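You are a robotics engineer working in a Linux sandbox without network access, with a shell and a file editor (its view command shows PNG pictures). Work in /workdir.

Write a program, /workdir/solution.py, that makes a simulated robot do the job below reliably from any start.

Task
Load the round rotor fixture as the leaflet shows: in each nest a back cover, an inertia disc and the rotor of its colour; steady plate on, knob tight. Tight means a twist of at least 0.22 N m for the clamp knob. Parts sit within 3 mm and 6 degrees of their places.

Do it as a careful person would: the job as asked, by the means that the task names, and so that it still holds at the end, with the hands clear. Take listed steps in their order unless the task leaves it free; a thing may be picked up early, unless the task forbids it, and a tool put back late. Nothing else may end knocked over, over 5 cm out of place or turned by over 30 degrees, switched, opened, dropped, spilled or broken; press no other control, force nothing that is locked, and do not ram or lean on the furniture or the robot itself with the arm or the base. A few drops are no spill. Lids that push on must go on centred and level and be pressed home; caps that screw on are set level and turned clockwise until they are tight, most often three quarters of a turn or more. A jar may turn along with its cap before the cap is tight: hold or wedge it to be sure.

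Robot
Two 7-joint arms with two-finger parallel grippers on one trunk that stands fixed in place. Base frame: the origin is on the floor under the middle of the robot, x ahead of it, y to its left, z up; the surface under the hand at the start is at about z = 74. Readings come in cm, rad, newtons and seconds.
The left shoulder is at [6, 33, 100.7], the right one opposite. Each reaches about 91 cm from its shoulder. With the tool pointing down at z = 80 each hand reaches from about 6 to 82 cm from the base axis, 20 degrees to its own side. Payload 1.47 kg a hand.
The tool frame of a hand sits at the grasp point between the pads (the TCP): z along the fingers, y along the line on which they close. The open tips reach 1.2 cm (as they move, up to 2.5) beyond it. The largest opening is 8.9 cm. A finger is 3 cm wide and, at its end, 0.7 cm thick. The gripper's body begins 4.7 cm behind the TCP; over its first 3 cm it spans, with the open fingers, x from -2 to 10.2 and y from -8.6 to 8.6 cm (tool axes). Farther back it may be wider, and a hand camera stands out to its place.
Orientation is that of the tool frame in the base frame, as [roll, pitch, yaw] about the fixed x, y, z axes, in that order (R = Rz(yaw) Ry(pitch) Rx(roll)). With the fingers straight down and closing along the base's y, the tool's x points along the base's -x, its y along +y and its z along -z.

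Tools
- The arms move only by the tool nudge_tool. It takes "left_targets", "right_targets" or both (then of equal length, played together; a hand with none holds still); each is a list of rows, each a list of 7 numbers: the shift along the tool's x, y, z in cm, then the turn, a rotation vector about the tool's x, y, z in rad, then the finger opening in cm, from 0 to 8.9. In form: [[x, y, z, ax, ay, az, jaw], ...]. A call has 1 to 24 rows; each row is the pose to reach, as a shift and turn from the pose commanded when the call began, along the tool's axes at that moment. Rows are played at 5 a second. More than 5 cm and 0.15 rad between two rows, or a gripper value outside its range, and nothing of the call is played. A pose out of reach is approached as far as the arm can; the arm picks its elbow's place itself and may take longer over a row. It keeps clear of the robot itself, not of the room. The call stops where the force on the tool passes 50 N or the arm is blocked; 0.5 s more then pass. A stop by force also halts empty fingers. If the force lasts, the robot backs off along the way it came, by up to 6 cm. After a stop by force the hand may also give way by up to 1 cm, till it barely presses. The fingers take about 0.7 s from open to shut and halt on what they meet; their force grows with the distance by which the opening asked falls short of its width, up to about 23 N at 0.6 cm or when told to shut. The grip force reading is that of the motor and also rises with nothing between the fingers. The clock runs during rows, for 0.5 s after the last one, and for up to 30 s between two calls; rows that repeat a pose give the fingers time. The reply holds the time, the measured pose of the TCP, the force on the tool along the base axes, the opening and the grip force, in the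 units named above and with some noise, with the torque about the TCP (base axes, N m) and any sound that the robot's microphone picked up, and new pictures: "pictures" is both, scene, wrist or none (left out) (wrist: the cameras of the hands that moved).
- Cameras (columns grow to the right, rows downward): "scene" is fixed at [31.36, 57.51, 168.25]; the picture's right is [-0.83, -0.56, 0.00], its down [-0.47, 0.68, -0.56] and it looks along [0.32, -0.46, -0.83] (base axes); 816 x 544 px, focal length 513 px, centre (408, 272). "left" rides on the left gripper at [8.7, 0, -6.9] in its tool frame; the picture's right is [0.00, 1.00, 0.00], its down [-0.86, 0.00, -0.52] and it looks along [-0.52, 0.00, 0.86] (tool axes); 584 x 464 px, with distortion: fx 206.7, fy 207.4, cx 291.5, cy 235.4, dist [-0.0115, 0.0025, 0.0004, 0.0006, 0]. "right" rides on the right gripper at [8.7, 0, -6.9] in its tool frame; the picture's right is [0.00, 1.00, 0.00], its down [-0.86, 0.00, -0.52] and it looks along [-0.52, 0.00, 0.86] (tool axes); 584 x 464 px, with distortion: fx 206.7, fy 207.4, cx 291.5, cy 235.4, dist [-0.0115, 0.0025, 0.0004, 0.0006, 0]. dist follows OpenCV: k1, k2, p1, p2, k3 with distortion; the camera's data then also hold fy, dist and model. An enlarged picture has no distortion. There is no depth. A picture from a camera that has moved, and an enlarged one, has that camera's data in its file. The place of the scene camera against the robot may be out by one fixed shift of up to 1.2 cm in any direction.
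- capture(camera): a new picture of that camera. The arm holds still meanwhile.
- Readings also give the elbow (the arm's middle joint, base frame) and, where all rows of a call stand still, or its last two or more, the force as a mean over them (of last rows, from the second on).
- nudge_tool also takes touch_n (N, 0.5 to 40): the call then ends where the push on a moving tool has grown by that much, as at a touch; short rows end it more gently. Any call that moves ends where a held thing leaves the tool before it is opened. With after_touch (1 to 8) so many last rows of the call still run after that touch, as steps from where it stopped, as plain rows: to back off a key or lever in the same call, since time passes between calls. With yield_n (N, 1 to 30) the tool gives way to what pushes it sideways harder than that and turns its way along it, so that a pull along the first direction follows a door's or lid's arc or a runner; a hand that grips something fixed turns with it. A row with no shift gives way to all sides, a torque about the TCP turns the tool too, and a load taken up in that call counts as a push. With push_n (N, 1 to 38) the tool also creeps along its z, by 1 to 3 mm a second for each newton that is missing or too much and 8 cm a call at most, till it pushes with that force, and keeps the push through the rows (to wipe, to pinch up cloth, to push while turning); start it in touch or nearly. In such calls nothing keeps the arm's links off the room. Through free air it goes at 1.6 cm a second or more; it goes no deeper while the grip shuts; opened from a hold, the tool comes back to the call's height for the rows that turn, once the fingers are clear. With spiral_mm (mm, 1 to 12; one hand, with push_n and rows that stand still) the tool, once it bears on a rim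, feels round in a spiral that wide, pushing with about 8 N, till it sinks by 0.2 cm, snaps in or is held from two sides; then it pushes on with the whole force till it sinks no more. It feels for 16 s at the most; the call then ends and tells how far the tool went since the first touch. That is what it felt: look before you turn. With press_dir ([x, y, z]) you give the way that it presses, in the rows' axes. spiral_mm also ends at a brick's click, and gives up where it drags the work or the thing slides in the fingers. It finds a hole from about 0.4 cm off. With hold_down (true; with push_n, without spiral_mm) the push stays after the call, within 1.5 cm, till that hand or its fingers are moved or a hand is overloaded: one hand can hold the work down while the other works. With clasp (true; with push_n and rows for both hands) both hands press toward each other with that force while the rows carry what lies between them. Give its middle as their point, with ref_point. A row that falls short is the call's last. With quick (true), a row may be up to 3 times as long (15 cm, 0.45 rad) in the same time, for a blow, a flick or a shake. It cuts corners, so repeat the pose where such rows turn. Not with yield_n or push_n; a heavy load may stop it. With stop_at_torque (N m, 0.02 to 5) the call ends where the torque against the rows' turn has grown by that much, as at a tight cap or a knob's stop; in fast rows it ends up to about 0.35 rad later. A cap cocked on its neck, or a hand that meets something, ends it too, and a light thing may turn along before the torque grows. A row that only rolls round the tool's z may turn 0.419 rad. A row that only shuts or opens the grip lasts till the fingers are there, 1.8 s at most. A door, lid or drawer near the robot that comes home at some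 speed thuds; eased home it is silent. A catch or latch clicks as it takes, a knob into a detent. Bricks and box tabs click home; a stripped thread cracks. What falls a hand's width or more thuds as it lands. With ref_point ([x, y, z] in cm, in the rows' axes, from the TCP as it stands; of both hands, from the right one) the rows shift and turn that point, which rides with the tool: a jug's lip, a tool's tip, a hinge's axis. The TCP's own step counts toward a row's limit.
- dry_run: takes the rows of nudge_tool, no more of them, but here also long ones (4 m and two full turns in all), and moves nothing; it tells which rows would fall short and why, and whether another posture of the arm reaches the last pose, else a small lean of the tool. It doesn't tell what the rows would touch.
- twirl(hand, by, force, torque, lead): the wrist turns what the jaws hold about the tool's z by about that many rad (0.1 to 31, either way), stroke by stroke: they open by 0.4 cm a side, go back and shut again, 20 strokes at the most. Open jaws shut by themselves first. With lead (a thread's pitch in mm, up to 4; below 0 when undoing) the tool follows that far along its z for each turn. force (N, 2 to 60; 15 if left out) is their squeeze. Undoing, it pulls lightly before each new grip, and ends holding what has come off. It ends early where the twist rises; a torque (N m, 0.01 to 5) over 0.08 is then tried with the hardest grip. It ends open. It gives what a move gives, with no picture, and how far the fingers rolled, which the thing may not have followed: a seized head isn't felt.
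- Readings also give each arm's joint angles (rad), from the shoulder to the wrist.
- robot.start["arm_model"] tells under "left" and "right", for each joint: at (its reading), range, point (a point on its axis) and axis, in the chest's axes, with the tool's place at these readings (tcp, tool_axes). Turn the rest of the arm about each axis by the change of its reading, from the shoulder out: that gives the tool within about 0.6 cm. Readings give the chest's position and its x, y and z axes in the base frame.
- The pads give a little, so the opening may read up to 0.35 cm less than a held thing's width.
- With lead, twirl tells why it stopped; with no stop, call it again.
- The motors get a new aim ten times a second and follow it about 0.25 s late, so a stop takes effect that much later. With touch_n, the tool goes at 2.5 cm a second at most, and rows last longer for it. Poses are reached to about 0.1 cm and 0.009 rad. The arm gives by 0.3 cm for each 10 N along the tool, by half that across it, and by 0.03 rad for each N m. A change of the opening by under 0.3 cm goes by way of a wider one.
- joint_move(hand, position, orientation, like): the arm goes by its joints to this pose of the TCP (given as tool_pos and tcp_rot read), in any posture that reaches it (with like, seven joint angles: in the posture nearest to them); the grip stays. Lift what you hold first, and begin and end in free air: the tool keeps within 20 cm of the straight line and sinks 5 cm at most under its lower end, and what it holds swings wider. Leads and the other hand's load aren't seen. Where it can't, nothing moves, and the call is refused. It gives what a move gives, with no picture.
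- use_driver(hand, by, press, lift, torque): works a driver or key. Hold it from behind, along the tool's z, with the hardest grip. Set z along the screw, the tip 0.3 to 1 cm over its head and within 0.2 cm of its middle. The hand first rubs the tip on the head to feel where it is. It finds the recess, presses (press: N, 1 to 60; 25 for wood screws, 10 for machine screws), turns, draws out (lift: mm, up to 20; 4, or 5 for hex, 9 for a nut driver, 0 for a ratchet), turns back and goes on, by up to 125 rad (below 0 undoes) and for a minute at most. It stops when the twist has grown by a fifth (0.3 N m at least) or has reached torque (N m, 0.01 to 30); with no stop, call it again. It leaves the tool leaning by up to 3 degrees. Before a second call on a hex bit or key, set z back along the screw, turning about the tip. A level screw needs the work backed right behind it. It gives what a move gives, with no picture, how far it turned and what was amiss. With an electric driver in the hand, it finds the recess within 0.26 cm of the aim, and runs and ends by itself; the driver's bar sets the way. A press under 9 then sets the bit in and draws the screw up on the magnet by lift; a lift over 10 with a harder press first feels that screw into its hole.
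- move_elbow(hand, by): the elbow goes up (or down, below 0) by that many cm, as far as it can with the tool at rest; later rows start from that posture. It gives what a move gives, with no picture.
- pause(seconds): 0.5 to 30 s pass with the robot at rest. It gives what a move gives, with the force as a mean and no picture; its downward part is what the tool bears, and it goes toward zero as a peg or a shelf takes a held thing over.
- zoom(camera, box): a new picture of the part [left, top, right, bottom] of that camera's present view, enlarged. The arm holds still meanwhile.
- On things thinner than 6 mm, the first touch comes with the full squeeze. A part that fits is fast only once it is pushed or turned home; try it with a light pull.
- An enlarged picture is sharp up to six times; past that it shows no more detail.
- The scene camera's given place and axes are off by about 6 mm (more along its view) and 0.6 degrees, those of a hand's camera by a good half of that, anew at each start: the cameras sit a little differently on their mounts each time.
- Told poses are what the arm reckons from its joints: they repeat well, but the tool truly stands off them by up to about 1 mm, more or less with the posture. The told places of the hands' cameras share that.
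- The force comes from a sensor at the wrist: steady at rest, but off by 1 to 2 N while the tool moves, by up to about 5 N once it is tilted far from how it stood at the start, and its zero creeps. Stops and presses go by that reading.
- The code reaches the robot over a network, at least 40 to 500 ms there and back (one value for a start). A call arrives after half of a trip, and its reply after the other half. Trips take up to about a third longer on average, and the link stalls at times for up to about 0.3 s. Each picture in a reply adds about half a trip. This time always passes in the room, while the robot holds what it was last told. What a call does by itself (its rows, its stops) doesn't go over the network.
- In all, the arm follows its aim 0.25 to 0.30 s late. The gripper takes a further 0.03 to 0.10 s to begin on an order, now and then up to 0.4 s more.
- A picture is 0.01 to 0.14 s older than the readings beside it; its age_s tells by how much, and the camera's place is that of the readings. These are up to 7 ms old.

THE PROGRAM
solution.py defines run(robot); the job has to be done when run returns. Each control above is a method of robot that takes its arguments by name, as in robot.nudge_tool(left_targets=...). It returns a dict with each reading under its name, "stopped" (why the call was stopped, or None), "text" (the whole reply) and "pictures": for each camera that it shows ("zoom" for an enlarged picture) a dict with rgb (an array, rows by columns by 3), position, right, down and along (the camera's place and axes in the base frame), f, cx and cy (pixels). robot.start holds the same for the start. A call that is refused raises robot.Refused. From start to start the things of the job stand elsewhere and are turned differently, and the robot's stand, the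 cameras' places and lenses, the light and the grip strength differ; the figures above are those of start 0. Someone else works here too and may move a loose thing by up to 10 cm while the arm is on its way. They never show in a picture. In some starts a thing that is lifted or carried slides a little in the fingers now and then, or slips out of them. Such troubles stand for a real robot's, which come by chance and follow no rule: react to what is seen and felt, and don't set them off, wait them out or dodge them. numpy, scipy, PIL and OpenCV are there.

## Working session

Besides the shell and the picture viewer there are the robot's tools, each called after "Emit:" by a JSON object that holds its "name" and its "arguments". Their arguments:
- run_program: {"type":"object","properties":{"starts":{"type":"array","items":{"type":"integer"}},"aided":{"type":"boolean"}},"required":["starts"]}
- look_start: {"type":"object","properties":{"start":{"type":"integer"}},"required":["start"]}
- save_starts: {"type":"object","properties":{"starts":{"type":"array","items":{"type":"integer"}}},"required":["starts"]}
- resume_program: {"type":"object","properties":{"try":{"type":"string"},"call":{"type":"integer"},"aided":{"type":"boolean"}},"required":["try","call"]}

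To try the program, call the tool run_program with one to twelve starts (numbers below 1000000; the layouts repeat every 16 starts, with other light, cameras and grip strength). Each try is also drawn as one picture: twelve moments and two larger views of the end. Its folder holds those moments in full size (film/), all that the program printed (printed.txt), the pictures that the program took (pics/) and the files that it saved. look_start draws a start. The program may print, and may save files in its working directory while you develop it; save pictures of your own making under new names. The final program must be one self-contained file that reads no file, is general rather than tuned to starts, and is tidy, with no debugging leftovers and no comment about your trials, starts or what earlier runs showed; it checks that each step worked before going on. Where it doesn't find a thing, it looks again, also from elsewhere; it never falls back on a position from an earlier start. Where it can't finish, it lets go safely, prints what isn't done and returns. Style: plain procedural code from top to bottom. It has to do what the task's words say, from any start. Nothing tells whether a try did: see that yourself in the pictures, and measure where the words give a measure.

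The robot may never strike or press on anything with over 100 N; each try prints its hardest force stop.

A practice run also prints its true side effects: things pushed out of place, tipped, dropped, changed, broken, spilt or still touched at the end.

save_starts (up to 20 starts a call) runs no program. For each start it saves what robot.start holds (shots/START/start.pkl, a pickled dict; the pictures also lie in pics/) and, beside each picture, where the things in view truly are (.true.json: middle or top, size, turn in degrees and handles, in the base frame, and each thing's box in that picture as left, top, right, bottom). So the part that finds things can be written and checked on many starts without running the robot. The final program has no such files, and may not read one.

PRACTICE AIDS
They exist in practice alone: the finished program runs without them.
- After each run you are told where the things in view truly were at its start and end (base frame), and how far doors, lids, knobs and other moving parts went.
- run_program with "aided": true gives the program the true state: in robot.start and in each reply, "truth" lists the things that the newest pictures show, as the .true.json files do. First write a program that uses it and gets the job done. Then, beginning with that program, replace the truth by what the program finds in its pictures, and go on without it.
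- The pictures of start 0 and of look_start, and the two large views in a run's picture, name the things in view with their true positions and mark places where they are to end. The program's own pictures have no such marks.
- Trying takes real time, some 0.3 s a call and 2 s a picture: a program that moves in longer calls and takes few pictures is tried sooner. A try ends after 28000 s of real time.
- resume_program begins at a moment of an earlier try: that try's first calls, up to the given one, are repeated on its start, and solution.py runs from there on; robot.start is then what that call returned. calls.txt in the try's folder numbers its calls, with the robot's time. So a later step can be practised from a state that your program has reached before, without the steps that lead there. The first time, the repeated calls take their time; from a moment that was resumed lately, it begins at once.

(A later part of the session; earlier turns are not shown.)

```bash
cd /workdir; cat src/g_task.py
```

```text
# Planning a grip

REGRIP = 20


def home_frame(fixture, kind, nest):
    if kind in ('plate', 'knob'):
        return fixture @ rigid(z=POST_SHOULDER + (HEIGHT['plate'] if kind == 'knob' else 0))
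    height = {'cover': 0, 'disc': 1.3}.get(kind, 0.4)
    return fixture @ rigid(yaw=nest * 2 * PI / 3) @ rigid(NEST_RADIUS, 0, height)


def alike(kind, frame):
    """The frames in which a part looks as it does in this one."""
    period = SYMMETRY.get(kind, (PI / 12,))[0]
    return [frame @ rigid(yaw=k * period) for k in range(round(2 * PI / period))]


def top_grips(kind):
    """Grips from a part's top, straight or leaning, deep or shallow: (drawback, its frame in the tool's)."""
    grips = []
    for tilt, shallow in product((0, 0.18, 0.36), (0, 0.35)):
        inset = min(INSET[kind] + 2 * np.sin(tilt), 0.9)
        tips = rigid(*upright(0, 0, GRIP_HEIGHT[kind] + shallow, TURN[kind], tilt))
        grips.append((8 * tilt + 12 * shallow, inverse(tips @ rigid(inset, 0, -tip_depth(WIDTH[kind])))))
    return grips


def side_grips(kind):
    """Grips from the side or from below for a part that has fallen over, stopping short of its far side and end.

    A rotor is taken by its core, where it is balanced, or else by its shaft.
    """
    if kind == 'plate':
        return []
    grips = []
    tilts = np.r_[0.6, 0.78, 0.96, np.linspace(1.2, PI - 1.2, 5), PI - np.array([0.96, 0.78, 0.6, 0.36, 0.18, 0])]
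    for tilt, way, (side, end) in product(tilts, (1, -1), ((0.3, 0.2), (0.8, 0.2), (1.15, 0.2), (0.3, 1.1))):
        tool = rigid(*upright(0, 0, 0, 0, way * tilt))
        tips = apply(tool, [[x, 0, tip_depth(WIDTH[kind])] for x in (-1.6, 1.6)])
        x = way * (RADIUS[kind] - side - (way * tips[:, 0]).max())
        if kind not in COLOURS:
            places = [(0, end - tips[:, 2].min() if tilt <= PI / 2 else HEIGHT[kind] - end - tips[:, 2].max())]
        else:
            core = (2.4 + CORE_TOP[kind] - np.cos(tilt)) / 2 + 0.2 - end - tips[:, 2].mean()
            shaft = GRIP_HEIGHT[kind] + end - tips[:, 2].min()
            places = [(0, core)] * (side < 1 and tilt < 2.7) + [(3, shaft)] * (tilt < 1.6)
        grips += [(drawback + 3 * (side + end) + abs(tilt - 0.9), inverse(rigid(yaw=TURN[kind]) @ rigid(x, 0, z) @ tool))
                  for drawback, z in places]
    return grips


def width(kind, grip):
    """How wide a part is where a grip holds it."""
    by_core = kind in COLOURS and apply(inverse(grip), 2 * UP)[2] < CORE_TOP[kind]
    return 2 * RADIUS[kind] if by_core else WIDTH[kind]


def best_pose(hand, kind, frames, grip, heights, rise):
    """Of the hand's poses that hold a part in one of some frames, the easiest: (cost, pose, frame)."""
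    body = np.concatenate(gripper_solids(width(kind, grip) + 1.2))
    best = (np.inf, None, None)
    for frame in frames:
        pose = hand_pose(hand, frame @ inverse(grip))
        spare = min(spare_reach(hand, pose), spare_reach(hand, raised(pose, rise)))
        if spare > 0:
            tight, roomy = (clearance(h, arm_points(hand, pose, body)) for h in heights)
            cost = 0.3 * (pose[5] - bearing(hand, pose)) ** 2 + 4 * abs(pose[3] - PI)
            cost += 2 * (roomy < 0) + max(0, 3 - spare) / 2
            cost += 5 * sum(np.linalg.norm((pose - bad) * [1, 1, 1, 5, 5, 5]) < 2 for bad in room['bad poses'])
            if tight > -0.15 and cost < best[0]:
                best = (cost, pose, frame)
    return best


def margins(without=None):
    heights = height_map(without)
    return widened(heights, 0.25), widened(heights, 1.25)


def approach(kind):
    """How far above its place a part is lined up."""
    return {'cover': 1.8, 'disc': 1.8, 'plate': STUD_TOP - POST_SHOULDER + 1.3, 'knob': 3.2}.get(kind, 6.8)


def ways_to_lay(kind, grip, margin):
    """How a part can be laid on the table from a grip, as near to upright as that allows:
    the number of further regrips that it will need, and its frames."""
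    body = np.concatenate(gripper_solids(width(kind, grip) + 1.2))
    for regrips, rest in enumerate(rests(kind)):
        frames = [frame for frame in (rest, rest @ rigid(yaw=PI))
                  if -(frame @ inverse(grip))[2, 2] > np.cos(STEEPEST)
                  and apply(frame @ inverse(grip), body)[:, 2].min() > margin]
        if frames:
            return regrips, frames
    return np.inf, []


def fit_to_insert(kind, grip):
    """Whether a grip will do to put a part home. The camera must not see a rotor from its end."""
    if kind in COLOURS:
        return grip[0, 2] < 0.45
    return -grip[2, 2] > (0.999 if kind == 'knob' else 0.9)


def ways_to_take(thing, nest, heights):
    """Each way to take a part up: (cost, hand, its pose, grip, whether the part can go straight home)."""
    kind = thing['kind']
    ways = []
    for grips in (top_grips, side_grips):
        for hand, (drawback, grip) in product(hands, grips(kind)):
            cost, pose, _ = best_pose(hand, kind, alike(kind, thing['frame']), grip, heights, 6)
            if pose is None:
                continue
            homes = alike(kind, home_frame(hands[hand]['fixture'], kind, nest))
            onward = best_pose(hand, kind, homes, grip, heights, approach(kind) + 0.5)[0]
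            direct = onward < np.inf and fit_to_insert(kind, grip)
            cost += drawback - 0.05 * pose[1] * SIDE[hand]
            cost += onward if direct else REGRIP * (1 + ways_to_lay(kind, grip, 0.15)[0])
            if cost < np.inf:
                ways.append((cost, hand, pose, grip, direct))
        if ways:
            break
    return ways


def resting_place(hand, nest):
    """A free spot for the held part, if possible one from which it gets on well toward a given nest.

    A rotor that is held from its top can only go back to where it stood.
    """
    load = hands[hand]['load']
    kind = load['kind']
    regrips, layings = ways_to_lay(kind, load['frame'], -0.1)
    heights = margins()
    taken = widened(np.where(room['top'], height_map(), 200).astype(np.float32), 3)
    outline = np.concatenate(solids_of(kind))
    spots = sorted(product(range(34, 70, 4), range(-48, 49, 4)),
                   key=lambda spot: apart(spot, hands[hand]['aim']) + apart(spot, room['fixture'][:, 3]) / 2)
    free = []
    for spot in spots:
        frames = [rigid(*spot, room['table'], yaw=k * PI / 6) @ laying for k in range(12) for laying in layings]
        frames = [frame for frame in frames if clearance(taken, apply(frame, outline)) > -0.3]
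        cost, _, frame = best_pose(hand, kind, frames, load['frame'], heights, approach(kind) + 1.5)
        if cost < 1.5:
            free.append(frame)
            if nest is None or any(way[0] < REGRIP * (regrips + 0.5)
                                   for way in ways_to_take({'kind': kind, 'frame': frame}, nest, heights)):
                return frame
    return free[0] if free else load['origin']


# Handling a part

def nearest_alike(kind, frame, model):
    """A part's frame, turned about its axis to be like another as far as its shape allows."""
    period = SYMMETRY.get(kind, (1e-6,))[0]
    turn = heading(inverse(frame) @ model)
    return frame @ rigid(yaw=turn - wrap(turn, period))


def holds(hand):
    return abs(hands[hand]['gap'] - hands[hand]['load']['width']) < 0.45


def finger_depth(kind, frame, pose):
    """How far the fingertips are below a part's highest point."""
    tips = apply(rigid(*pose), [[x, 0, tip_depth(WIDTH[kind])] for x in (-1, 1)])
    return points_at(kind, frame)[:, 2].max() - tips[:, 2].min()


def let_go(robot, hand):
    """Open the fingers a little and draw the hand up, clear of the part."""
    state = hands[hand]
    load, state['load'] = state['load'], None
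    set_jaws(robot, hand, max(load['width'], state['gap']) + 1.2)
    lift(robot, hand, finger_depth(load['kind'], rigid(*state['aim']) @ load['frame'], state['aim']) + 2.5)


def pick(robot, hand, thing, pose, grip):
    """Take a part up. False if it is not where it was seen or does not come along."""
    kind = thing['kind']
    state = hands[hand]
    above = finger_depth(kind, thing['frame'], pose) + 2.5
    set_jaws(robot, hand, width(kind, grip) + 1.6)
    if not travel(robot, hand, raised(pose, headroom(hand, pose, above + 1))):
        room['bad poses'].append(pose)
        return False
    match = examine(robot, hand, kind, thing['frame'], thing)
    forget(thing)
    if not match:
        return False
    frame = nearest_alike(kind, match['frame'], rigid(*pose) @ grip)
    planned, pose = pose, hand_pose(hand, frame @ inverse(grip))
    if np.linalg.norm((pose - planned) * [1, 1, 1, 5, 5, 1]) > 0.8:
        remember(kind, frame, match['quality'])
        return False
    if move(robot, hand, [raised(pose, above - 1.5)]) and move(robot, hand, [pose], 0.5, touch_n=6):
        tool = rigid(*measured(hand))
        held = inverse(tool) @ frame
        held[1, 3] = 0
        state['load'] = {'kind': kind, 'frame': held, 'width': width(kind, grip), 'origin': tool @ held}
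        set_jaws(robot, hand, 0)
        say('gripped', kind, hand, 'gap', state['gap'], 'err', (measured(hand) - pose)[:3], readings[hand + '_ft_force'])  #DBG
        if holds(hand):
            if lift(robot, hand, 4.5 if kind in COLOURS else 3, 1) and holds(hand):
                return True
            let_go(robot, hand)
            return False
        let_go(robot, hand)
    else:
        lift(robot, hand, above)
    room['bad poses'].append(pose)
    return False


def check_load(view, hand):
    """See how the part sits in the fingers now, where it may have slid or swung. False if it is not seen."""
    load = hands[hand]['load']
    kind = load['kind']
    pads = rigid(z=tip_depth(WIDTH[kind]) - 0.5)
    slides = np.arange(0, grip_depth(load), 0.35)
    best, score = None, 0
    for swing in (0, 0.1, -0.1, 0.22, -0.22, 0.4, -0.4):
        for slide in slides:
            frame = pads @ rigid(pitch=swing) @ inverse(pads) @ load['frame'] @ rigid(z=-slide)
            match = fit(view, kind, view['tool'] @ frame, HELD, 0.3)
            if match['quality'] - 0.3 * abs(swing) > score:
                best, score = match, match['quality'] - 0.3 * abs(swing)
        if score > 0.7:
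            break
    show(view, 'held ' + kind, [best], view['tool'] @ load['frame'])  #DBG
    if score < 0.5:
        return False
    load['frame'] = inverse(view['tool']) @ nearest_alike(kind, best['frame'], view['tool'] @ load['frame'])
    return True


def load_points(hand):
    state = hands[hand]
    return points_at(state['load']['kind'], rigid(*state['aim']) @ state['load']['frame'])


def set_down(robot, hand, nest=None):
    """Put the held part down on a free spot, or straight down if no way leads there, and let it go."""
    state = hands[hand]
    load = state['load']
    kind = load['kind']
    pose = hand_pose(hand, resting_place(hand, nest) @ inverse(load['frame']))
    if not travel(robot, hand, raised(pose, approach(kind) + 1.5)):
        pose = np.r_[state['aim'][:2], pose[2], state['aim'][3:]]
    if holds(hand) and lower(robot, hand, pose, 1.2):
        remember(kind, rigid(*measured(hand)) @ load['frame'])
    say('set down', kind, pose, holds(hand))  #DBG
    let_go(robot, hand)


def seen_home(view, hand, kind, nest):
    """Where the held part is to go, judged by what it goes on as the same view shows it."""
    state = hands[hand]
    fixture = state['fixture']
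    carried = solids_at(kind, view['tool'] @ state['load']['frame'])
    home = home_frame(fixture, kind, nest)
    base = next((t for t in things if t['home'] and t['kind'] == ('cover' if kind == 'disc' else 'disc')
                 and apart(t['frame'][:, 3], home[:, 3]) < 1), None)
    if base:
        match = fit(unobstructed(view, points_at(base['kind'], base['frame']), base, carried),
                    base['kind'], base['frame'], FLAT, 0.25)
        show(view, 'base ' + kind, [match], base['frame'])  #DBG
        home[:2, 3] = (match if match['quality'] > 0.25 else base)['frame'][:2, 3]
        return home
    match = fit(unobstructed(view, apply(fixture, drum(10, 0, 0.4)), None, carried), 'fixture', fixture,
                (0.05, 0.05, 0.02, 1e-3, 1e-3, 0.003), 0.2)
    show(view, 'base ' + kind, [match], fixture)  #DBG
    return home_frame(match['frame'], kind, nest) if match['quality'] > 0.2 else home


def line_up(robot, hand, nest):
    """Bring the held part over its place. Gives the hand's pose with the part home, or None."""
    state = hands[hand]
    load = state['load']
    kind = load['kind']
    heights = margins()
    home = home_frame(state['fixture'], kind, nest)
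    _, pose, home = best_pose(hand, kind, alike(kind, home), load['frame'], heights, approach(kind))
    if pose is None or not travel(robot, hand, raised(pose, approach(kind))):
        return None
    for _ in range(3):
        around = drum(4.2, 0, 0) + home[:3, 3]
        view = look(robot, hand, np.r_[load_points(hand), around], 0.6)
        if not (holds(hand) and check_load(view, hand)):
            return None
        goal = seen_home(view, hand, kind, nest)
        goal = min(alike(kind, goal), key=lambda f: abs(heading(inverse(f) @ home)))
        before = pose
        _, pose, _ = best_pose(hand, kind, [goal], load['frame'], heights, approach(kind) - 0.5)
        say('line up', kind, None if pose is None else pose - before)  #DBG
        if pose is None or not move(robot, hand, [raised(pose, approach(kind))], 1):
            return None
        if np.linalg.norm((pose - before)[:3]) < 0.4 and np.linalg.norm((pose - before)[3:]) < 0.04:
            return pose
    return None


def press(robot, hand, force, spiral=None):
    state = hands[hand]
    options = {'spiral_mm': spiral} if spiral else {}
    down = (rigid(*state['aim'])[:3, :3].T @ -UP).tolist()
    note(robot.nudge_tool(**{hand + '_targets': [[0, 0, 0, 0, 0, 0, state['jaw']]] * 3},
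                          push_n=force, press_dir=down, **options))
    state['aim'] = measured(hand)
    say('press', (readings['stopped'] or 'no stop')[:70], readings[hand + '_ft_force'])  #DBG


def lower(robot, hand, pose, short):
    """Lower the held part to a pose, feeling for the hole if it stops more than `short` above it."""
    kind = hands[hand]['load']['kind']
    for attempt in range(3):
        if attempt:
            press(robot, hand, 8, 3)
            pose = np.r_[hands[hand]['aim'][:2], pose[2:]]
        else:
            move(robot, hand, [raised(pose, approach(kind) - 0.8)], 0.5, touch_n=6)
        if holds(hand) and measured(hand)[2] > pose[2] + (short if attempt else 0):
            move(robot, hand, [raised(pose, -1)], 0.15, touch_n=6)
        say('lower', kind, attempt, (measured(hand) - pose)[:3], readings[hand + '_ft_force'], hands[hand]['gap'])  #DBG
        if not holds(hand):
            return False
        if measured(hand)[2] < pose[2] + short:
            return True
    return False


def screw_on(robot, hand, pose):
    """Turn the knob, which stands on the stud, till it is tight at a pose, and let it go. False if it fell off."""
    state = hands[hand]
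    for _ in range(12):
        stopped = note(robot.twirl(hand=hand, by=10, force=15, torque=0.32, lead=1.25)) or ''
        state['aim'], state['jaw'] = measured(hand), state['gap']
        say('twirl', stopped, readings['text'].split('chest axes')[1].split('\n')[1:], state['aim'])  #DBG
        tight = 'torque' in stopped and state['aim'][2] < pose[2] + 0.4
        if tight or 'nothing' in stopped:
            let_go(robot, hand)
            return tight
        move(robot, hand, [upright(*pose[:2], *state['aim'][[2, 5]])], 0.3)
    let_go(robot, hand)
    raise RuntimeError('the knob does not go tight')


def inspect(robot, hand, kind, home):
    """Look at a part that was let go in its place. True if it sits as it should; it is then listed."""
    points = points_at(kind, home)
    view = unobstructed(look(robot, hand, points, 1), points)
    guesses = [home] + guesses_near(view, kind, home, 0.4)
    match = max((fit(view, kind, guess, FLAT, 0.3) for guess in guesses), key=lambda m: m['quality'])
    show(view, 'placed ' + kind, [match], home)  #DBG
    seated = match['quality'] > 0.42 and apart(match['frame'][:, 3], home[:, 3]) < 0.22
    if seated:
        remember(kind, match['frame'], home=True)
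    return seated


def put_home(robot, hand, nest):
    """Fit the held part into its place. True once it is seen to sit there."""
    state = hands[hand]
    kind = state['load']['kind']
    for _ in range(3):
        pose = line_up(robot, hand, nest)
        if pose is None:
            break
        home = rigid(*pose) @ state['load']['frame']
        if lower(robot, hand, pose, 1.1 if kind == 'knob' else 0.22):
            if kind != 'knob':
                let_go(robot, hand)
                return inspect(robot, hand, kind, home)
            tight = screw_on(robot, hand, pose)
            if tight and not inspect(robot, hand, kind, home):
                raise RuntimeError('the knob is tight but is not seen in its place')
            return tight
        lift(robot, hand, pose[2] + approach(kind) - state['aim'][2], 1)
    if holds(hand):
        set_down(robot, hand)
    else:
        let_go(robot, hand)
    return False


def urgency(thing):
    """Parts that lie on the fixture or on others go first, doubtful sightings last."""
    middle = middle_of(thing['kind'], thing['frame'])
    return 100 * (apart(middle, room['fixture'][:, 3]) < 12) + 3 * middle[2] + 10 * min(thing['quality'], 0.75)


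def load_part(robot, kind, nest):
    hand = 'left' if kind in ('cover', 'disc') else 'right'
    dead_ends = 0
    for _ in range(20):
        if missing(kind):
            search(robot, kind, hand)
        ways = [(cost - urgency(thing), *way, thing) for thing in loose_things(kind)
                for cost, *way in ways_to_take(thing, nest, margins(thing))]
        if not ways:
            dead_ends += 1
            if dead_ends > 2:
                raise RuntimeError('no hand can take a part up' if loose_things(kind) else 'a part was not found')
            forget(*loose_things(kind))
            continue
        _, hand, pose, grip, direct, thing = min(ways, key=lambda way: way[0])
        checkpoint()  #DBG
        say('=== plan', kind, nest, hand, pose, 'direct', direct, 'cost %.1f' % (_ + urgency(thing)), 'theta %.2f' % np.arccos(-grip[2, 2]))  #DBG
        if pick(robot, hand, thing, pose, grip):
            if not direct:
                set_down(robot, hand, nest)
            elif put_home(robot, hand, nest):
                return
    raise RuntimeError('a part would not go in')


# The job

def get_ready(robot):
    note(robot.start)
    room.update({'table': 74.0, 'backdrop': 0, 'bad poses': []})
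    for hand, state in hands.items():
        lens = robot.start['pictures'][hand]
        camera = rigid(*lens['position'])
        camera[:3, :3] = Rotation.from_matrix(np.c_[lens['right'], lens['down'], lens['along']]).as_matrix()
        state.update(aim=measured(hand), jaw=8.9, load=None, lens=lens, mount=inverse(rigid(*measured(hand))) @ camera)
    for hand in hands:
        move(robot, hand, [lookout(hand, 0)])
    find_fixture(robot)
    for hand, state in hands.items():
        if 'overview' not in state:
            state['overview'] = overview(robot, hand, work_area(hand))
    map_table([state['overview'] for state in hands.values()])
    for hand in ('right', 'left'):
        calibrate(robot, hand)
    room['fixture'] = hands['left']['fixture']
    room['table'] = np.mean([state['fixture'][2, 3] for state in hands.values()]) - PLATTER_HEIGHT
    map_table([state['overview'] for state in hands.values()])
    for hand, state in hands.items():
        take_stock(state['overview'], work_area(hand))


def stand_clear(robot):
    for hand in sorted(hands, key=lambda h: hands[h]['aim'][2]):
        if hands[hand]['load']:
            set_down(robot, hand)
        park(robot, hand)


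def run(robot):
    steps = [(kind, nest, f'{kind} in the {colour} nest')
             for kind in ('cover', 'disc') for nest, colour in enumerate(COLOURS)]
    steps += [(colour, nest, f'{colour} rotor') for nest, colour in enumerate(COLOURS)]
    steps += [('plate', 0, 'steady plate'), ('knob', 0, 'clamp knob')]
    try:
        get_ready(robot)
        while steps:
            load_part(robot, *steps[0][:2])
            steps.pop(0)
    except (RuntimeError, robot.Refused) as trouble:
        print(f'Stopped: {trouble}. Not done: ' + ', '.join(step[2] for step in steps) + '.')
    try:
        stand_clear(robot)
    except (RuntimeError, robot.Refused) as trouble:
        print(f'The hands are not clear: {trouble}.')
    if not steps:
        print('The fixture is loaded and the knob is tight.')
```

```bash
cd /workdir; cat src/c_vision.py src/d_space.py src/e_motion.py
```

```text
# Finding things in a picture

# The turn after which a thing looks the same, and how far from its axis that shows.
SYMMETRY = {'fixture': (2 * PI, 8), 'cover': (PI / 2, 3.2), 'knob': (PI / 4, 1.9), 'plate': (2 * PI / 3, 6.6),
            'holder': (PI, 7)}


def make_view(pictures, tool, mount):
    """Join enlarged pictures that were taken from one place into one view."""
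    focal = pictures[0]['f']
    corners = [(np.array([[0, 0], p['rgb'].shape[1::-1]]) - [p['cx'], p['cy']]) * focal / p['f'] for p in pictures]
    centre = -np.min(corners, axis=(0, 1))
    size = tuple(np.round(np.max(corners, axis=(0, 1)) + centre).astype(int).tolist())
    image = np.zeros((size[1], size[0], 3), np.float32)
    hidden = np.ones(image.shape[:2], np.uint8)
    for p in pictures:
        scale = focal / p['f']
        warp = np.c_[scale * np.eye(2), centre - scale * np.array([p['cx'], p['cy']])]
        covered = cv2.warpAffine(np.ones(p['rgb'].shape[:2], np.float32), warp, size) > 0.99
        image[covered] = cv2.warpAffine(p['rgb'].astype(np.float32), warp, size)[covered]
        hidden[covered] = 0
    return {'image': cv2.GaussianBlur(image, (0, 0), 0.8), 'hidden': hidden, 'focal': focal, 'centre': centre,
            'tool': tool, 'camera': tool @ mount}


def project(view, points):
    local = (points - view['camera'][:3, 3]) @ view['camera'][:3, :3]
    return view['centre'] + view['focal'] * local[..., :2] / np.maximum(local[..., 2:], 0.5)


def pixels_per_cm(view, point):
    return view['focal'] / max((point - view['camera'][:3, 3]) @ view['camera'][:3, 2], 3)


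def sample(image, places, outside=0):
    grid = places.astype(np.float32).reshape(len(places), -1, 2)
    values = cv2.remap(image, grid, None, cv2.INTER_LINEAR, borderValue=(outside,) * 3)
    return values.reshape(places.shape[:-1] + image.shape[2:])


def expected_edges(view, kind, frame):
    """A thing's edge points in the base frame, their normals in the picture and their shades."""
    edges = moved(frame, edges_of(kind, apply(inverse(frame), view['camera'][:3, 3]), frame[2, :3]))
    along = project(view, edges[:, :3] + 0.01 * edges[:, 3:6]) - project(view, edges[:, :3])
    along /= np.linalg.norm(along, axis=1, keepdims=True) + 1e-9
    return edges[:, :3], np.c_[along[:, 1], -along[:, 0]], edges[:, 6:]


def scan(view, kind, rest, low, high, step, count):
    """The best places of a thing that lies in the pose `rest`, over all shifts in a box and all turns.

    A thing on its side is turned by no more than a quarter turn either way.
    """
    low, high = np.array(low, float), np.array(high, float)
    blur = 0.3 * step * pixels_per_cm(view, np.r_[(low + high) / 2, rest[2, 3]])
    shades = np.log(cv2.GaussianBlur(view['image'], (0, 0), blur) + 12)
    shades[view['hidden'] > 0] = np.nan
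    period, radius = SYMMETRY.get(kind, (2 * PI, 0)) if rest[2, 2] ** 2 > 0.5 else (PI, 4)
    yaws = wrap(np.linspace(0, period, int(period * radius / (1.2 * step)) + 1, endpoint=False), period)
    tiles = np.ceil((high - low) / 11).astype(int)
    size = (high - low) / tiles
    dx, dy = np.meshgrid(*[np.arange(-s / 2, (s + step) / 2, step) for s in size])
    shifts = np.c_[dx.ravel(), dy.ravel(), np.zeros(dx.size)]
    found = []
    for tile in np.ndindex(*tiles):
        middle = low + (np.array(tile) + 0.5) * size
        for yaw in yaws:
            frame = rigid(*middle, yaw=yaw) @ rest
            points, normals, weights = expected_edges(view, kind, frame)
            offsets = 0.6 * step * pixels_per_cm(view, points.mean(0)) * normals
            alive = shifts
            for every, keep in ((len(points) // 14 | 1, 40), (1, 2)):
                places = project(view, points[::every] + alive[:, None])
                rise = sample(shades, places + offsets[::every], np.nan) - sample(shades, places - offsets[::every], np.nan)
                votes = np.where(weights[::every].any(1), np.einsum('snc,nc->sn', rise, weights[::every]),
                                 abs(rise).mean(2) - 0.05)
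                scores = np.nan_to_num(votes / 0.2).clip(-1, 1).mean(1)
                order = np.argsort(-scores)[:keep]
                alive = alive[order]
            found += [(scores[k], rigid(*shift) @ frame) for k, shift in zip(order, alive)]
    best = []
    for score, frame in sorted(found, key=lambda f: -f[0]):
        if len(best) < count and score > 0.2 and all(apart(frame[:, 3], other[:, 3]) > 2 for other in best):
            best.append(frame)
    return best


def nearest_edges(view, points, normals, weights, reach):
    """For each point the place of the strongest fitting edge along its normal, and whether there is one."""
    places = project(view, points)
    steps = np.arange(-reach - 2, reach + 2.1, 0.5)
    across = places[:, None] + steps[:, None] * normals[:, None]
    along = normals[:, None, ::-1] * [1.5, -1.5]
    colours = sum(sample(view['image'], across + k * along) for k in (-1, 0, 1)) / 3
    change = (colours[:, 4:] - colours[:, :-4]) / (colours.mean(1, keepdims=True) + 10)
    rise = np.einsum('nsc,nc->ns', change, weights)
    either = ~weights.any(axis=1)
    rise[either] = abs(change[either]).mean(2)
    steps = steps[2:-2]
    peak = (rise[:, 1:-1] >= rise[:, 2:]) & (rise[:, 1:-1] >= rise[:, :-2])
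    best = np.argmax((rise * np.exp(-0.5 * (steps / reach) ** 2))[:, 1:-1] * peak, axis=1)
    rows = np.arange(len(best))
    a, b, c = (rise[rows, best + k] for k in range(3))
    shift = steps[best + 1] + 0.5 * np.clip(0.5 * (a - c) / np.minimum(a - 2 * b + c, -1e-6), -1, 1)
    in_sight = sample(view['hidden'], places[:, None], 1)[:, 0] == 0
    return places + shift[:, None] * normals, in_sight & peak[rows, best] & (b > 0.05), in_sight


def fit(view, kind, guess, slack, doubt):
    """Fit a thing's edges to a view, from a guess that is good to `doubt` cm.

    `slack` tells how far it may shift and turn in the base axes. The result holds its frame and
    the share of the edges in sight that were found where they belong.
    """
    slack = np.array(slack, float)
    middle = expected_edges(view, kind, guess)[0].mean(0)
    pivot = rigid(*apply(guess, apply(inverse(guess), middle) * UP))
    scale = pixels_per_cm(view, middle)
    change = np.zeros(6)

    def frame_for(values):
        return pivot @ rigid(*values) @ inverse(pivot) @ guess

    for reach in np.tile(np.geomspace(max(doubt * scale, 2.5), 2, 4), 2):
        frame = frame_for(change)
        points, normals, weights = expected_edges(view, kind, frame)
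        seen, good, in_sight = nearest_edges(view, points, normals, weights, reach)
        own, seen, normals = apply(inverse(frame), points[good]), seen[good], normals[good]

        def misses(values):
            return ((project(view, apply(frame_for(values), own)) - seen) * normals).sum(1)

        for _ in range(3):
            miss = misses(change)
            slope = np.stack([misses(change + 1e-5 * e) - miss for e in np.eye(6)], axis=1) / 1e-5
            trust = 1 / (1 + (4 * miss / reach) ** 2)
            change = change - np.linalg.solve(slope.T @ (slope * trust[:, None]) + np.diag(slack ** -2),
                                              slope.T @ (trust * miss) + change / slack ** 2)
    close = abs(misses(change)) < max(0.8, 0.035 * scale)
    return {'kind': kind, 'frame': frame_for(change), 'quality': close.sum() / max(in_sight.sum(), 0.6 * len(points)),
            'support': close.sum() - 0.6 * (in_sight.sum() - close.sum()), 'points': own[close], 'seen': seen[close], 'normals': normals[close]}


def solve_mount(sightings, mount, fixture):
    """The camera's true place on its hand, and the fixture's frame, from views of the ribs."""
    def frames(values):
        return mount @ rigid(*values[:6]), fixture @ rigid(*values[6:9], yaw=values[9])

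    def misses(values):
        camera, frame = frames(values)
        rows = [((project(dict(view, camera=view['tool'] @ camera), apply(frame, match['points'])) - match['seen'])
                 * match['normals']).sum(1) for view, match in sightings]
        return np.concatenate(rows + [values * [4, 4, 4, 200, 200, 200, 0, 0, 10, 0]])

    solution = least_squares(misses, np.zeros(10), x_scale=[1, 1, 1, 0.03, 0.03, 0.03, 1, 1, 1, 0.1])
    return *frames(solution.x), np.median(abs(solution.fun))


# Where the hands can go

CELL = 0.25
MAP_CORNER = np.array([10, -80])
MAP_SHAPE = (400, 640)
UPPER_ARM, FOREARM = 29.3, 35.1
STEEPEST = 1.0
WRIST = np.r_[drum(6.5, -4, -4), drum(3.5, -7, -7)]


def cells(points):
    return ((points[..., :2] - MAP_CORNER) / CELL).round().astype(int).clip(0, np.array(MAP_SHAPE) - 1)


def widened(heights, margin):
    size = 2 * round(margin / CELL) + 1
    return cv2.dilate(heights, cv2.getStructuringElement(cv2.MORPH_ELLIPSE, (size, size)))


def known_solids(without=None):
    return [solid for thing in things if thing is not without for solid in solids_at(thing['kind'], thing['frame'])]


def height_map(without=None):
    """The height of whatever stands on each spot of the table."""
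    solids = solids_at('fixture', room['fixture']) + known_solids(without)
    heights = np.full(MAP_SHAPE, room['table'], np.float32)
    for solid in sorted(solids, key=lambda s: s[:, 2].max()):
        hull = cv2.convexHull(cells(solid)[:, ::-1].astype(np.int32))
        cv2.fillConvexPoly(heights, hull, float(solid[:, 2].max()))
    return np.maximum(heights, room['backdrop'])


def clearance(heights, points):
    index = cells(points)
    return (points[..., 2] - heights[index[..., 0], index[..., 1]]).min()


def shoulder(hand):
    return np.array([6, 33 * SIDE[hand], 0]) + readings['chest position']


def bearing(hand, point):
    away = point[:2] - shoulder(hand)[:2]
    return np.arctan2(away[1], away[0])


def hand_pose(hand, tool):
    """The pose that gives a tool frame, with the wrist rolled as little as it can be."""
    ahead = bearing(hand, tool[:3, 3])
    return np.r_[tool[:3, 3], PI + wrap(np.arctan2(tool[2, 1], tool[2, 2]) - PI), -np.arcsin(tool[2, 0]),
                 ahead + wrap(heading(tool) - ahead)]


def upright(x, y, z, yaw, tilt=0):
    return np.array([x, y, z, PI, -tilt, yaw])


def raised(pose, by):
    return pose + [0, 0, by, 0, 0, 0]


def wrist(hand, pose):
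    """The middle of the wrist, which stands off the tool's axis on the side of the shoulder."""
    axis = rigid(*pose)[:3, 2]
    flange = pose[:3] - 24.7 * axis
    aside = shoulder(hand) - flange
    aside -= (aside @ axis) * axis
    return flange + 7.6 * aside / np.linalg.norm(aside)


def wrist_bend(hand, pose, joint):
    """The sine of the angle by which the tool points below the line of the forearm, with the elbow up."""
    line_out = joint - shoulder(hand)
    length = np.linalg.norm(line_out)
    corner = np.arccos(min(1, (length ** 2 + FOREARM ** 2 - UPPER_ARM ** 2) / (2 * length * FOREARM)))
    dip = corner + 0.22 - np.arcsin(line_out[2] / length)
    return -rigid(*pose)[:3, 2] @ (np.sin(dip) * toward(bearing(hand, joint)) + np.cos(dip) * UP)


def spare_reach(hand, pose):
    """How much farther the arm could stretch; below 0 for a pose that it cannot or should not take."""
    joint = wrist(hand, pose)
    length = np.linalg.norm(joint - shoulder(hand))
    lean = np.arccos(-np.cos(pose[3]) * np.cos(pose[4]))
    roll = abs(pose[5] - bearing(hand, joint))
    return min(64.2 - length, length - 22, 20 * (2.78 - 0.2 * lean - roll), 100 * (STEEPEST - lean),
               20 * (wrist_bend(hand, pose, joint) - 0.15),
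               pose[1] * SIDE[hand] + 22, pose[0] - 26, joint[1] * SIDE[hand] + 20, joint[0] - 14)


def arm_points(hand, pose, body):
    """Points that ride with the tool, together with the underside of the wrist, in the base frame."""
    return np.r_[apply(rigid(*pose), body), wrist(hand, pose) + WRIST]


def headroom(hand, pose, wanted):
    """How much of a wanted lift stays within reach."""
    while wanted > 0 and spare_reach(hand, raised(pose, wanted)) < 0:
        wanted -= 0.5
    return max(wanted, 0)


def between(start, end, step, turn):
    roll, pitch, yaw = abs(end - start)[3:]
    count = max(np.linalg.norm((end - start)[:3]) / step, np.hypot(roll + yaw, pitch) / turn, 1)
    return np.linspace(start, end, int(np.ceil(count - 1e-6)) + 1)[1:]


def grip_depth(load):
    """How far a held part could slide down before it left the fingers."""
    tips = apply(inverse(load['frame']), [[x, 0, tip_depth(WIDTH[load['kind']])] for x in (-1, 1)])
    return np.clip(HEIGHT[load['kind']] - tips[:, 2].min(), 0.3, 5.2)


def route(hand, goal):
    """Waypoints of a short way to a pose, or None where none is free.

    A load is carried low, and round other things rather than over them.
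    """
    state = hands[hand]
    start, load = state['aim'], state['load']
    body = gripper_solids(state['gap'])
    if load:
        for slide in (0, max(0, grip_depth(load) - 1)):
            body += solids_at(load['kind'], load['frame'] @ rigid(z=-slide))
    body = np.concatenate(body)
    heights = widened(height_map(), 1)
    crowded = (widened(heights, 2.5) > room['table'] + 0.5) * bool(load)
    halfway = tuple((start + goal)[:2] / 2)
    choices = []
    for via in [halfway] + [(x, y) for x in range(34, 78, 6) for y in range(-42, 43, 6)]:
        there, onward = (apart(end, via) * (1 + 4 * crowded[tuple(cells(np.linspace(end[:2], via, 15)).T)].mean())
                         for end in (start, goal))
        for level in max(start[2], goal[2]) + np.array([0, 1.5, 3, 5, 8, 11, 14, 18, 24]):
            for low in [level] + [start[2] + up for up in (0, 2.5) if load and start[2] + up < level - 4]:
                cost = there + onward + 3 * (via != halfway) + 2 * level
                cost += bool(load) * (there * (low - start[2]) + onward * (level - start[2])) / 8
                choices += [(cost + abs(share - 0.5), via, low, level, share) for share in (0.1, 0.5, 0.9)]
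    for _, via, low, level, share in sorted(choices):
        turned = (start + share * (goal - start))[3:]
        way = [raised(start, headroom(hand, start, low - start[2]))]
        way += [np.r_[via, height, turned] for height in sorted({low, level})]
        way += [raised(goal, headroom(hand, goal, level - goal[2]))]
        poses = np.concatenate([between(a, b, 1, 0.1) for a, b in zip(way, way[1:])])
        poses = np.concatenate([poses[k::8] for k in (0, 4, 2, 6, 1, 3, 5, 7)])
        if all(spare_reach(hand, pose) > -0.3 and clearance(heights, arm_points(hand, pose, body)) > 1 for pose in poses):
            return way + [goal]
    return None

# Moving and looking

USUAL_POSTURE = [0, -0.6, 0, 2.2, 0, 1.5, 0]


def note(reply):
    readings.update(reply)
    for hand, state in hands.items():
        state['gap'] = readings[hand + '_finger_gap']
    return reply['stopped']


def measured(hand):
    pose = np.r_[readings[hand + '_tool_pos'], readings[hand + '_tcp_rot']]
    yaw = bearing(hand, pose) + SIDE[hand] * readings[hand + '_joint angles'][6]
    pose[3], pose[5] = PI + wrap(pose[3] - PI), yaw + wrap(pose[5] - yaw)
    return pose


def move(robot, hand, waypoints, step=4, turn=0.14, **options):
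    """Go through poses along straight lines. True if the hand got to the last one."""
    state = hands[hand]
    corners = [state['aim']] + list(waypoints)
    poses = np.concatenate([between(a, b, step, turn) for a, b in zip(corners, corners[1:])])
    for first in range(0, len(poses), 24):
        batch = poses[first:first + 24]
        shifts = [inverse(rigid(*state['aim'])) @ rigid(*pose) for pose in batch]
        rows = [np.r_[s[:3, 3], Rotation.from_matrix(s[:3, :3]).as_rotvec(), state['jaw']].tolist() for s in shifts]
        stopped = note(robot.nudge_tool(**{hand + '_targets': rows}, **options))
        miss = measured(hand) - batch[-1]
        astray = np.linalg.norm(miss[:3]) > 0.4 or np.linalg.norm(miss[3:]) > 0.04
        pushing = np.linalg.norm(readings[hand + '_ft_force']) > 6
        state['aim'] = batch[-1] + miss * (1 if stopped else 0 if pushing else 1 if astray else 0.3)
        JOINTS.append((hand, measured(hand), readings[hand + '_joint angles']))  #DBG
        if stopped or astray:
            if 'touch_n' not in options or 'as much as' not in (stopped or ''): say('STOP', hand, stopped, batch[-1], miss, readings[hand + '_ft_force'], readings[hand + '_joint angles'])  #DBG
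            return False
    return True


def set_jaws(robot, hand, opening):
    hands[hand]['jaw'] = float(min(opening, 8.9))
    move(robot, hand, [hands[hand]['aim']] * 2)


def lift(robot, hand, by, step=2):
    aim = hands[hand]['aim']
    return move(robot, hand, [raised(aim, headroom(hand, aim, by))], step)


def wrist_flipped(hand):
    angles = readings[hand + '_joint angles']
    return angles[5] < 0 or abs(angles[4]) > 1.8


def twisted(hand):
    """Whether the upper arm or the wrist has turned so far that some joint may soon come to its end."""
    return wrist_flipped(hand) or abs(readings[hand + '_joint angles'][2]) > 1.3


def travel(robot, hand, goal):
    """Go to a pose along a free way, with the other hand parked. True if the hand got there."""
    other = 'right' if hand == 'left' else 'left'
    if hands[other]['aim'][1] * SIDE[other] < 30 or hands[other]['aim'][2] < 100:
        park(robot, other)
    if hands[hand]['load'] or not twisted(hand):
        arrived = go(robot, hand, goal)
        if hands[hand]['load'] or not twisted(hand):
            return arrived
    park(robot, hand)
    return go(robot, hand, goal)


def go(robot, hand, goal):
    way = route(hand, goal)
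    say('go', hand, goal, 'via', *([w[:3].round(0) for w in way[:-1]] if way else ['NO ROUTE']))  #DBG
    return way is not None and move(robot, hand, way, 2.5 if hands[hand]['load'] else 4)


def park(robot, hand):
    """Take an empty hand to its own side of the table, with the arm in its usual posture."""
    state = hands[hand]
    goal = upright(34, 44 * SIDE[hand], 106, 0)
    for _ in range(3):
        if not wrist_flipped(hand) and go(robot, hand, goal):
            break
        lift(robot, hand, 4)
    else:
        lift(robot, hand, goal[2] - state['aim'][2])
    if state['aim'][2] < room['table'] + 24:
        raise RuntimeError(f'the {hand} hand finds no way out')
    if twisted(hand): say('NOTE joint move', hand, readings[hand + '_joint angles'])  #DBG
    note(robot.joint_move(hand=hand, position=goal[:3].tolist(), orientation=goal[3:].tolist(), like=USUAL_POSTURE))
    state['aim'] = measured(hand)
    say('parked', hand, state['aim'], readings[hand + '_joint angles'], readings['stopped'])  #DBG


def look(robot, hand, points, margin=0, zoom=None):
    """A view of some points from the hand's camera, as large as fits into one picture or at a given zoom."""
    note(robot.pause(seconds=0.5))
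    state = hands[hand]
    tool = rigid(*measured(hand))
    lens = state['lens']
    plain = {'camera': tool @ state['mount'], 'focal': lens['f'], 'centre': np.array([lens['cx'], lens['cy']])}
    size = np.array(lens['rgb'].shape[1::-1])
    places = project(plain, points)
    border = margin * pixels_per_cm(plain, points.mean(0))
    low, high = (places.min(0) - border).clip(0, size - 20), (places.max(0) + border).clip(20, size)
    tile = size / (zoom or min(6, (size / (high - low)).min()))
    count = np.ceil((high - low) / tile - 1e-6).astype(int)
    pictures = []
    for index in np.ndindex(*count):
        middle = ((low + high) / 2 + 0.97 * tile * (np.array(index) - (count - 1) / 2)).clip(tile / 2, size - tile / 2)
        box = np.r_[middle - tile / 2, middle + tile / 2].round().astype(int).tolist()
        pictures.append(robot.zoom(camera=hand, box=box)['pictures']['zoom'])
    view = make_view(pictures, tool, state['mount'])
    view['log'] = log_view(hand, pictures, tool)  #DBG
    return hiding(view, [apply(tool, solid) for solid in gripper_solids(state['gap'])[:-1]])


def hiding(view, solids, level=0, within=np.inf):
    """The view without what lies behind some solids, as far as they are above a level and within a distance."""
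    hidden = view['hidden'].copy()
    for solid in solids:
        away = solid - view['camera'][:3, 3]
        points = solid[(solid[:, 2] > level) & (away @ view['camera'][:3, 2] > 1) & (np.linalg.norm(away, axis=1) < within)]
        if len(points) > 2:
            cv2.fillConvexPoly(hidden, cv2.convexHull(project(view, points).round().astype(np.int32)), 1)
    return dict(view, hidden=hidden)


def unobstructed(view, points, without=None, more=()):
    """The view without what the post, known things and further solids hide of some points."""
    solids = solids_at('fixture', room['fixture'])[-2:] + known_solids(without) + list(more)
    return hiding(view, solids, points[:, 2].max() + 0.2, np.linalg.norm(points - view['camera'][:3, 3], axis=1).max())
```

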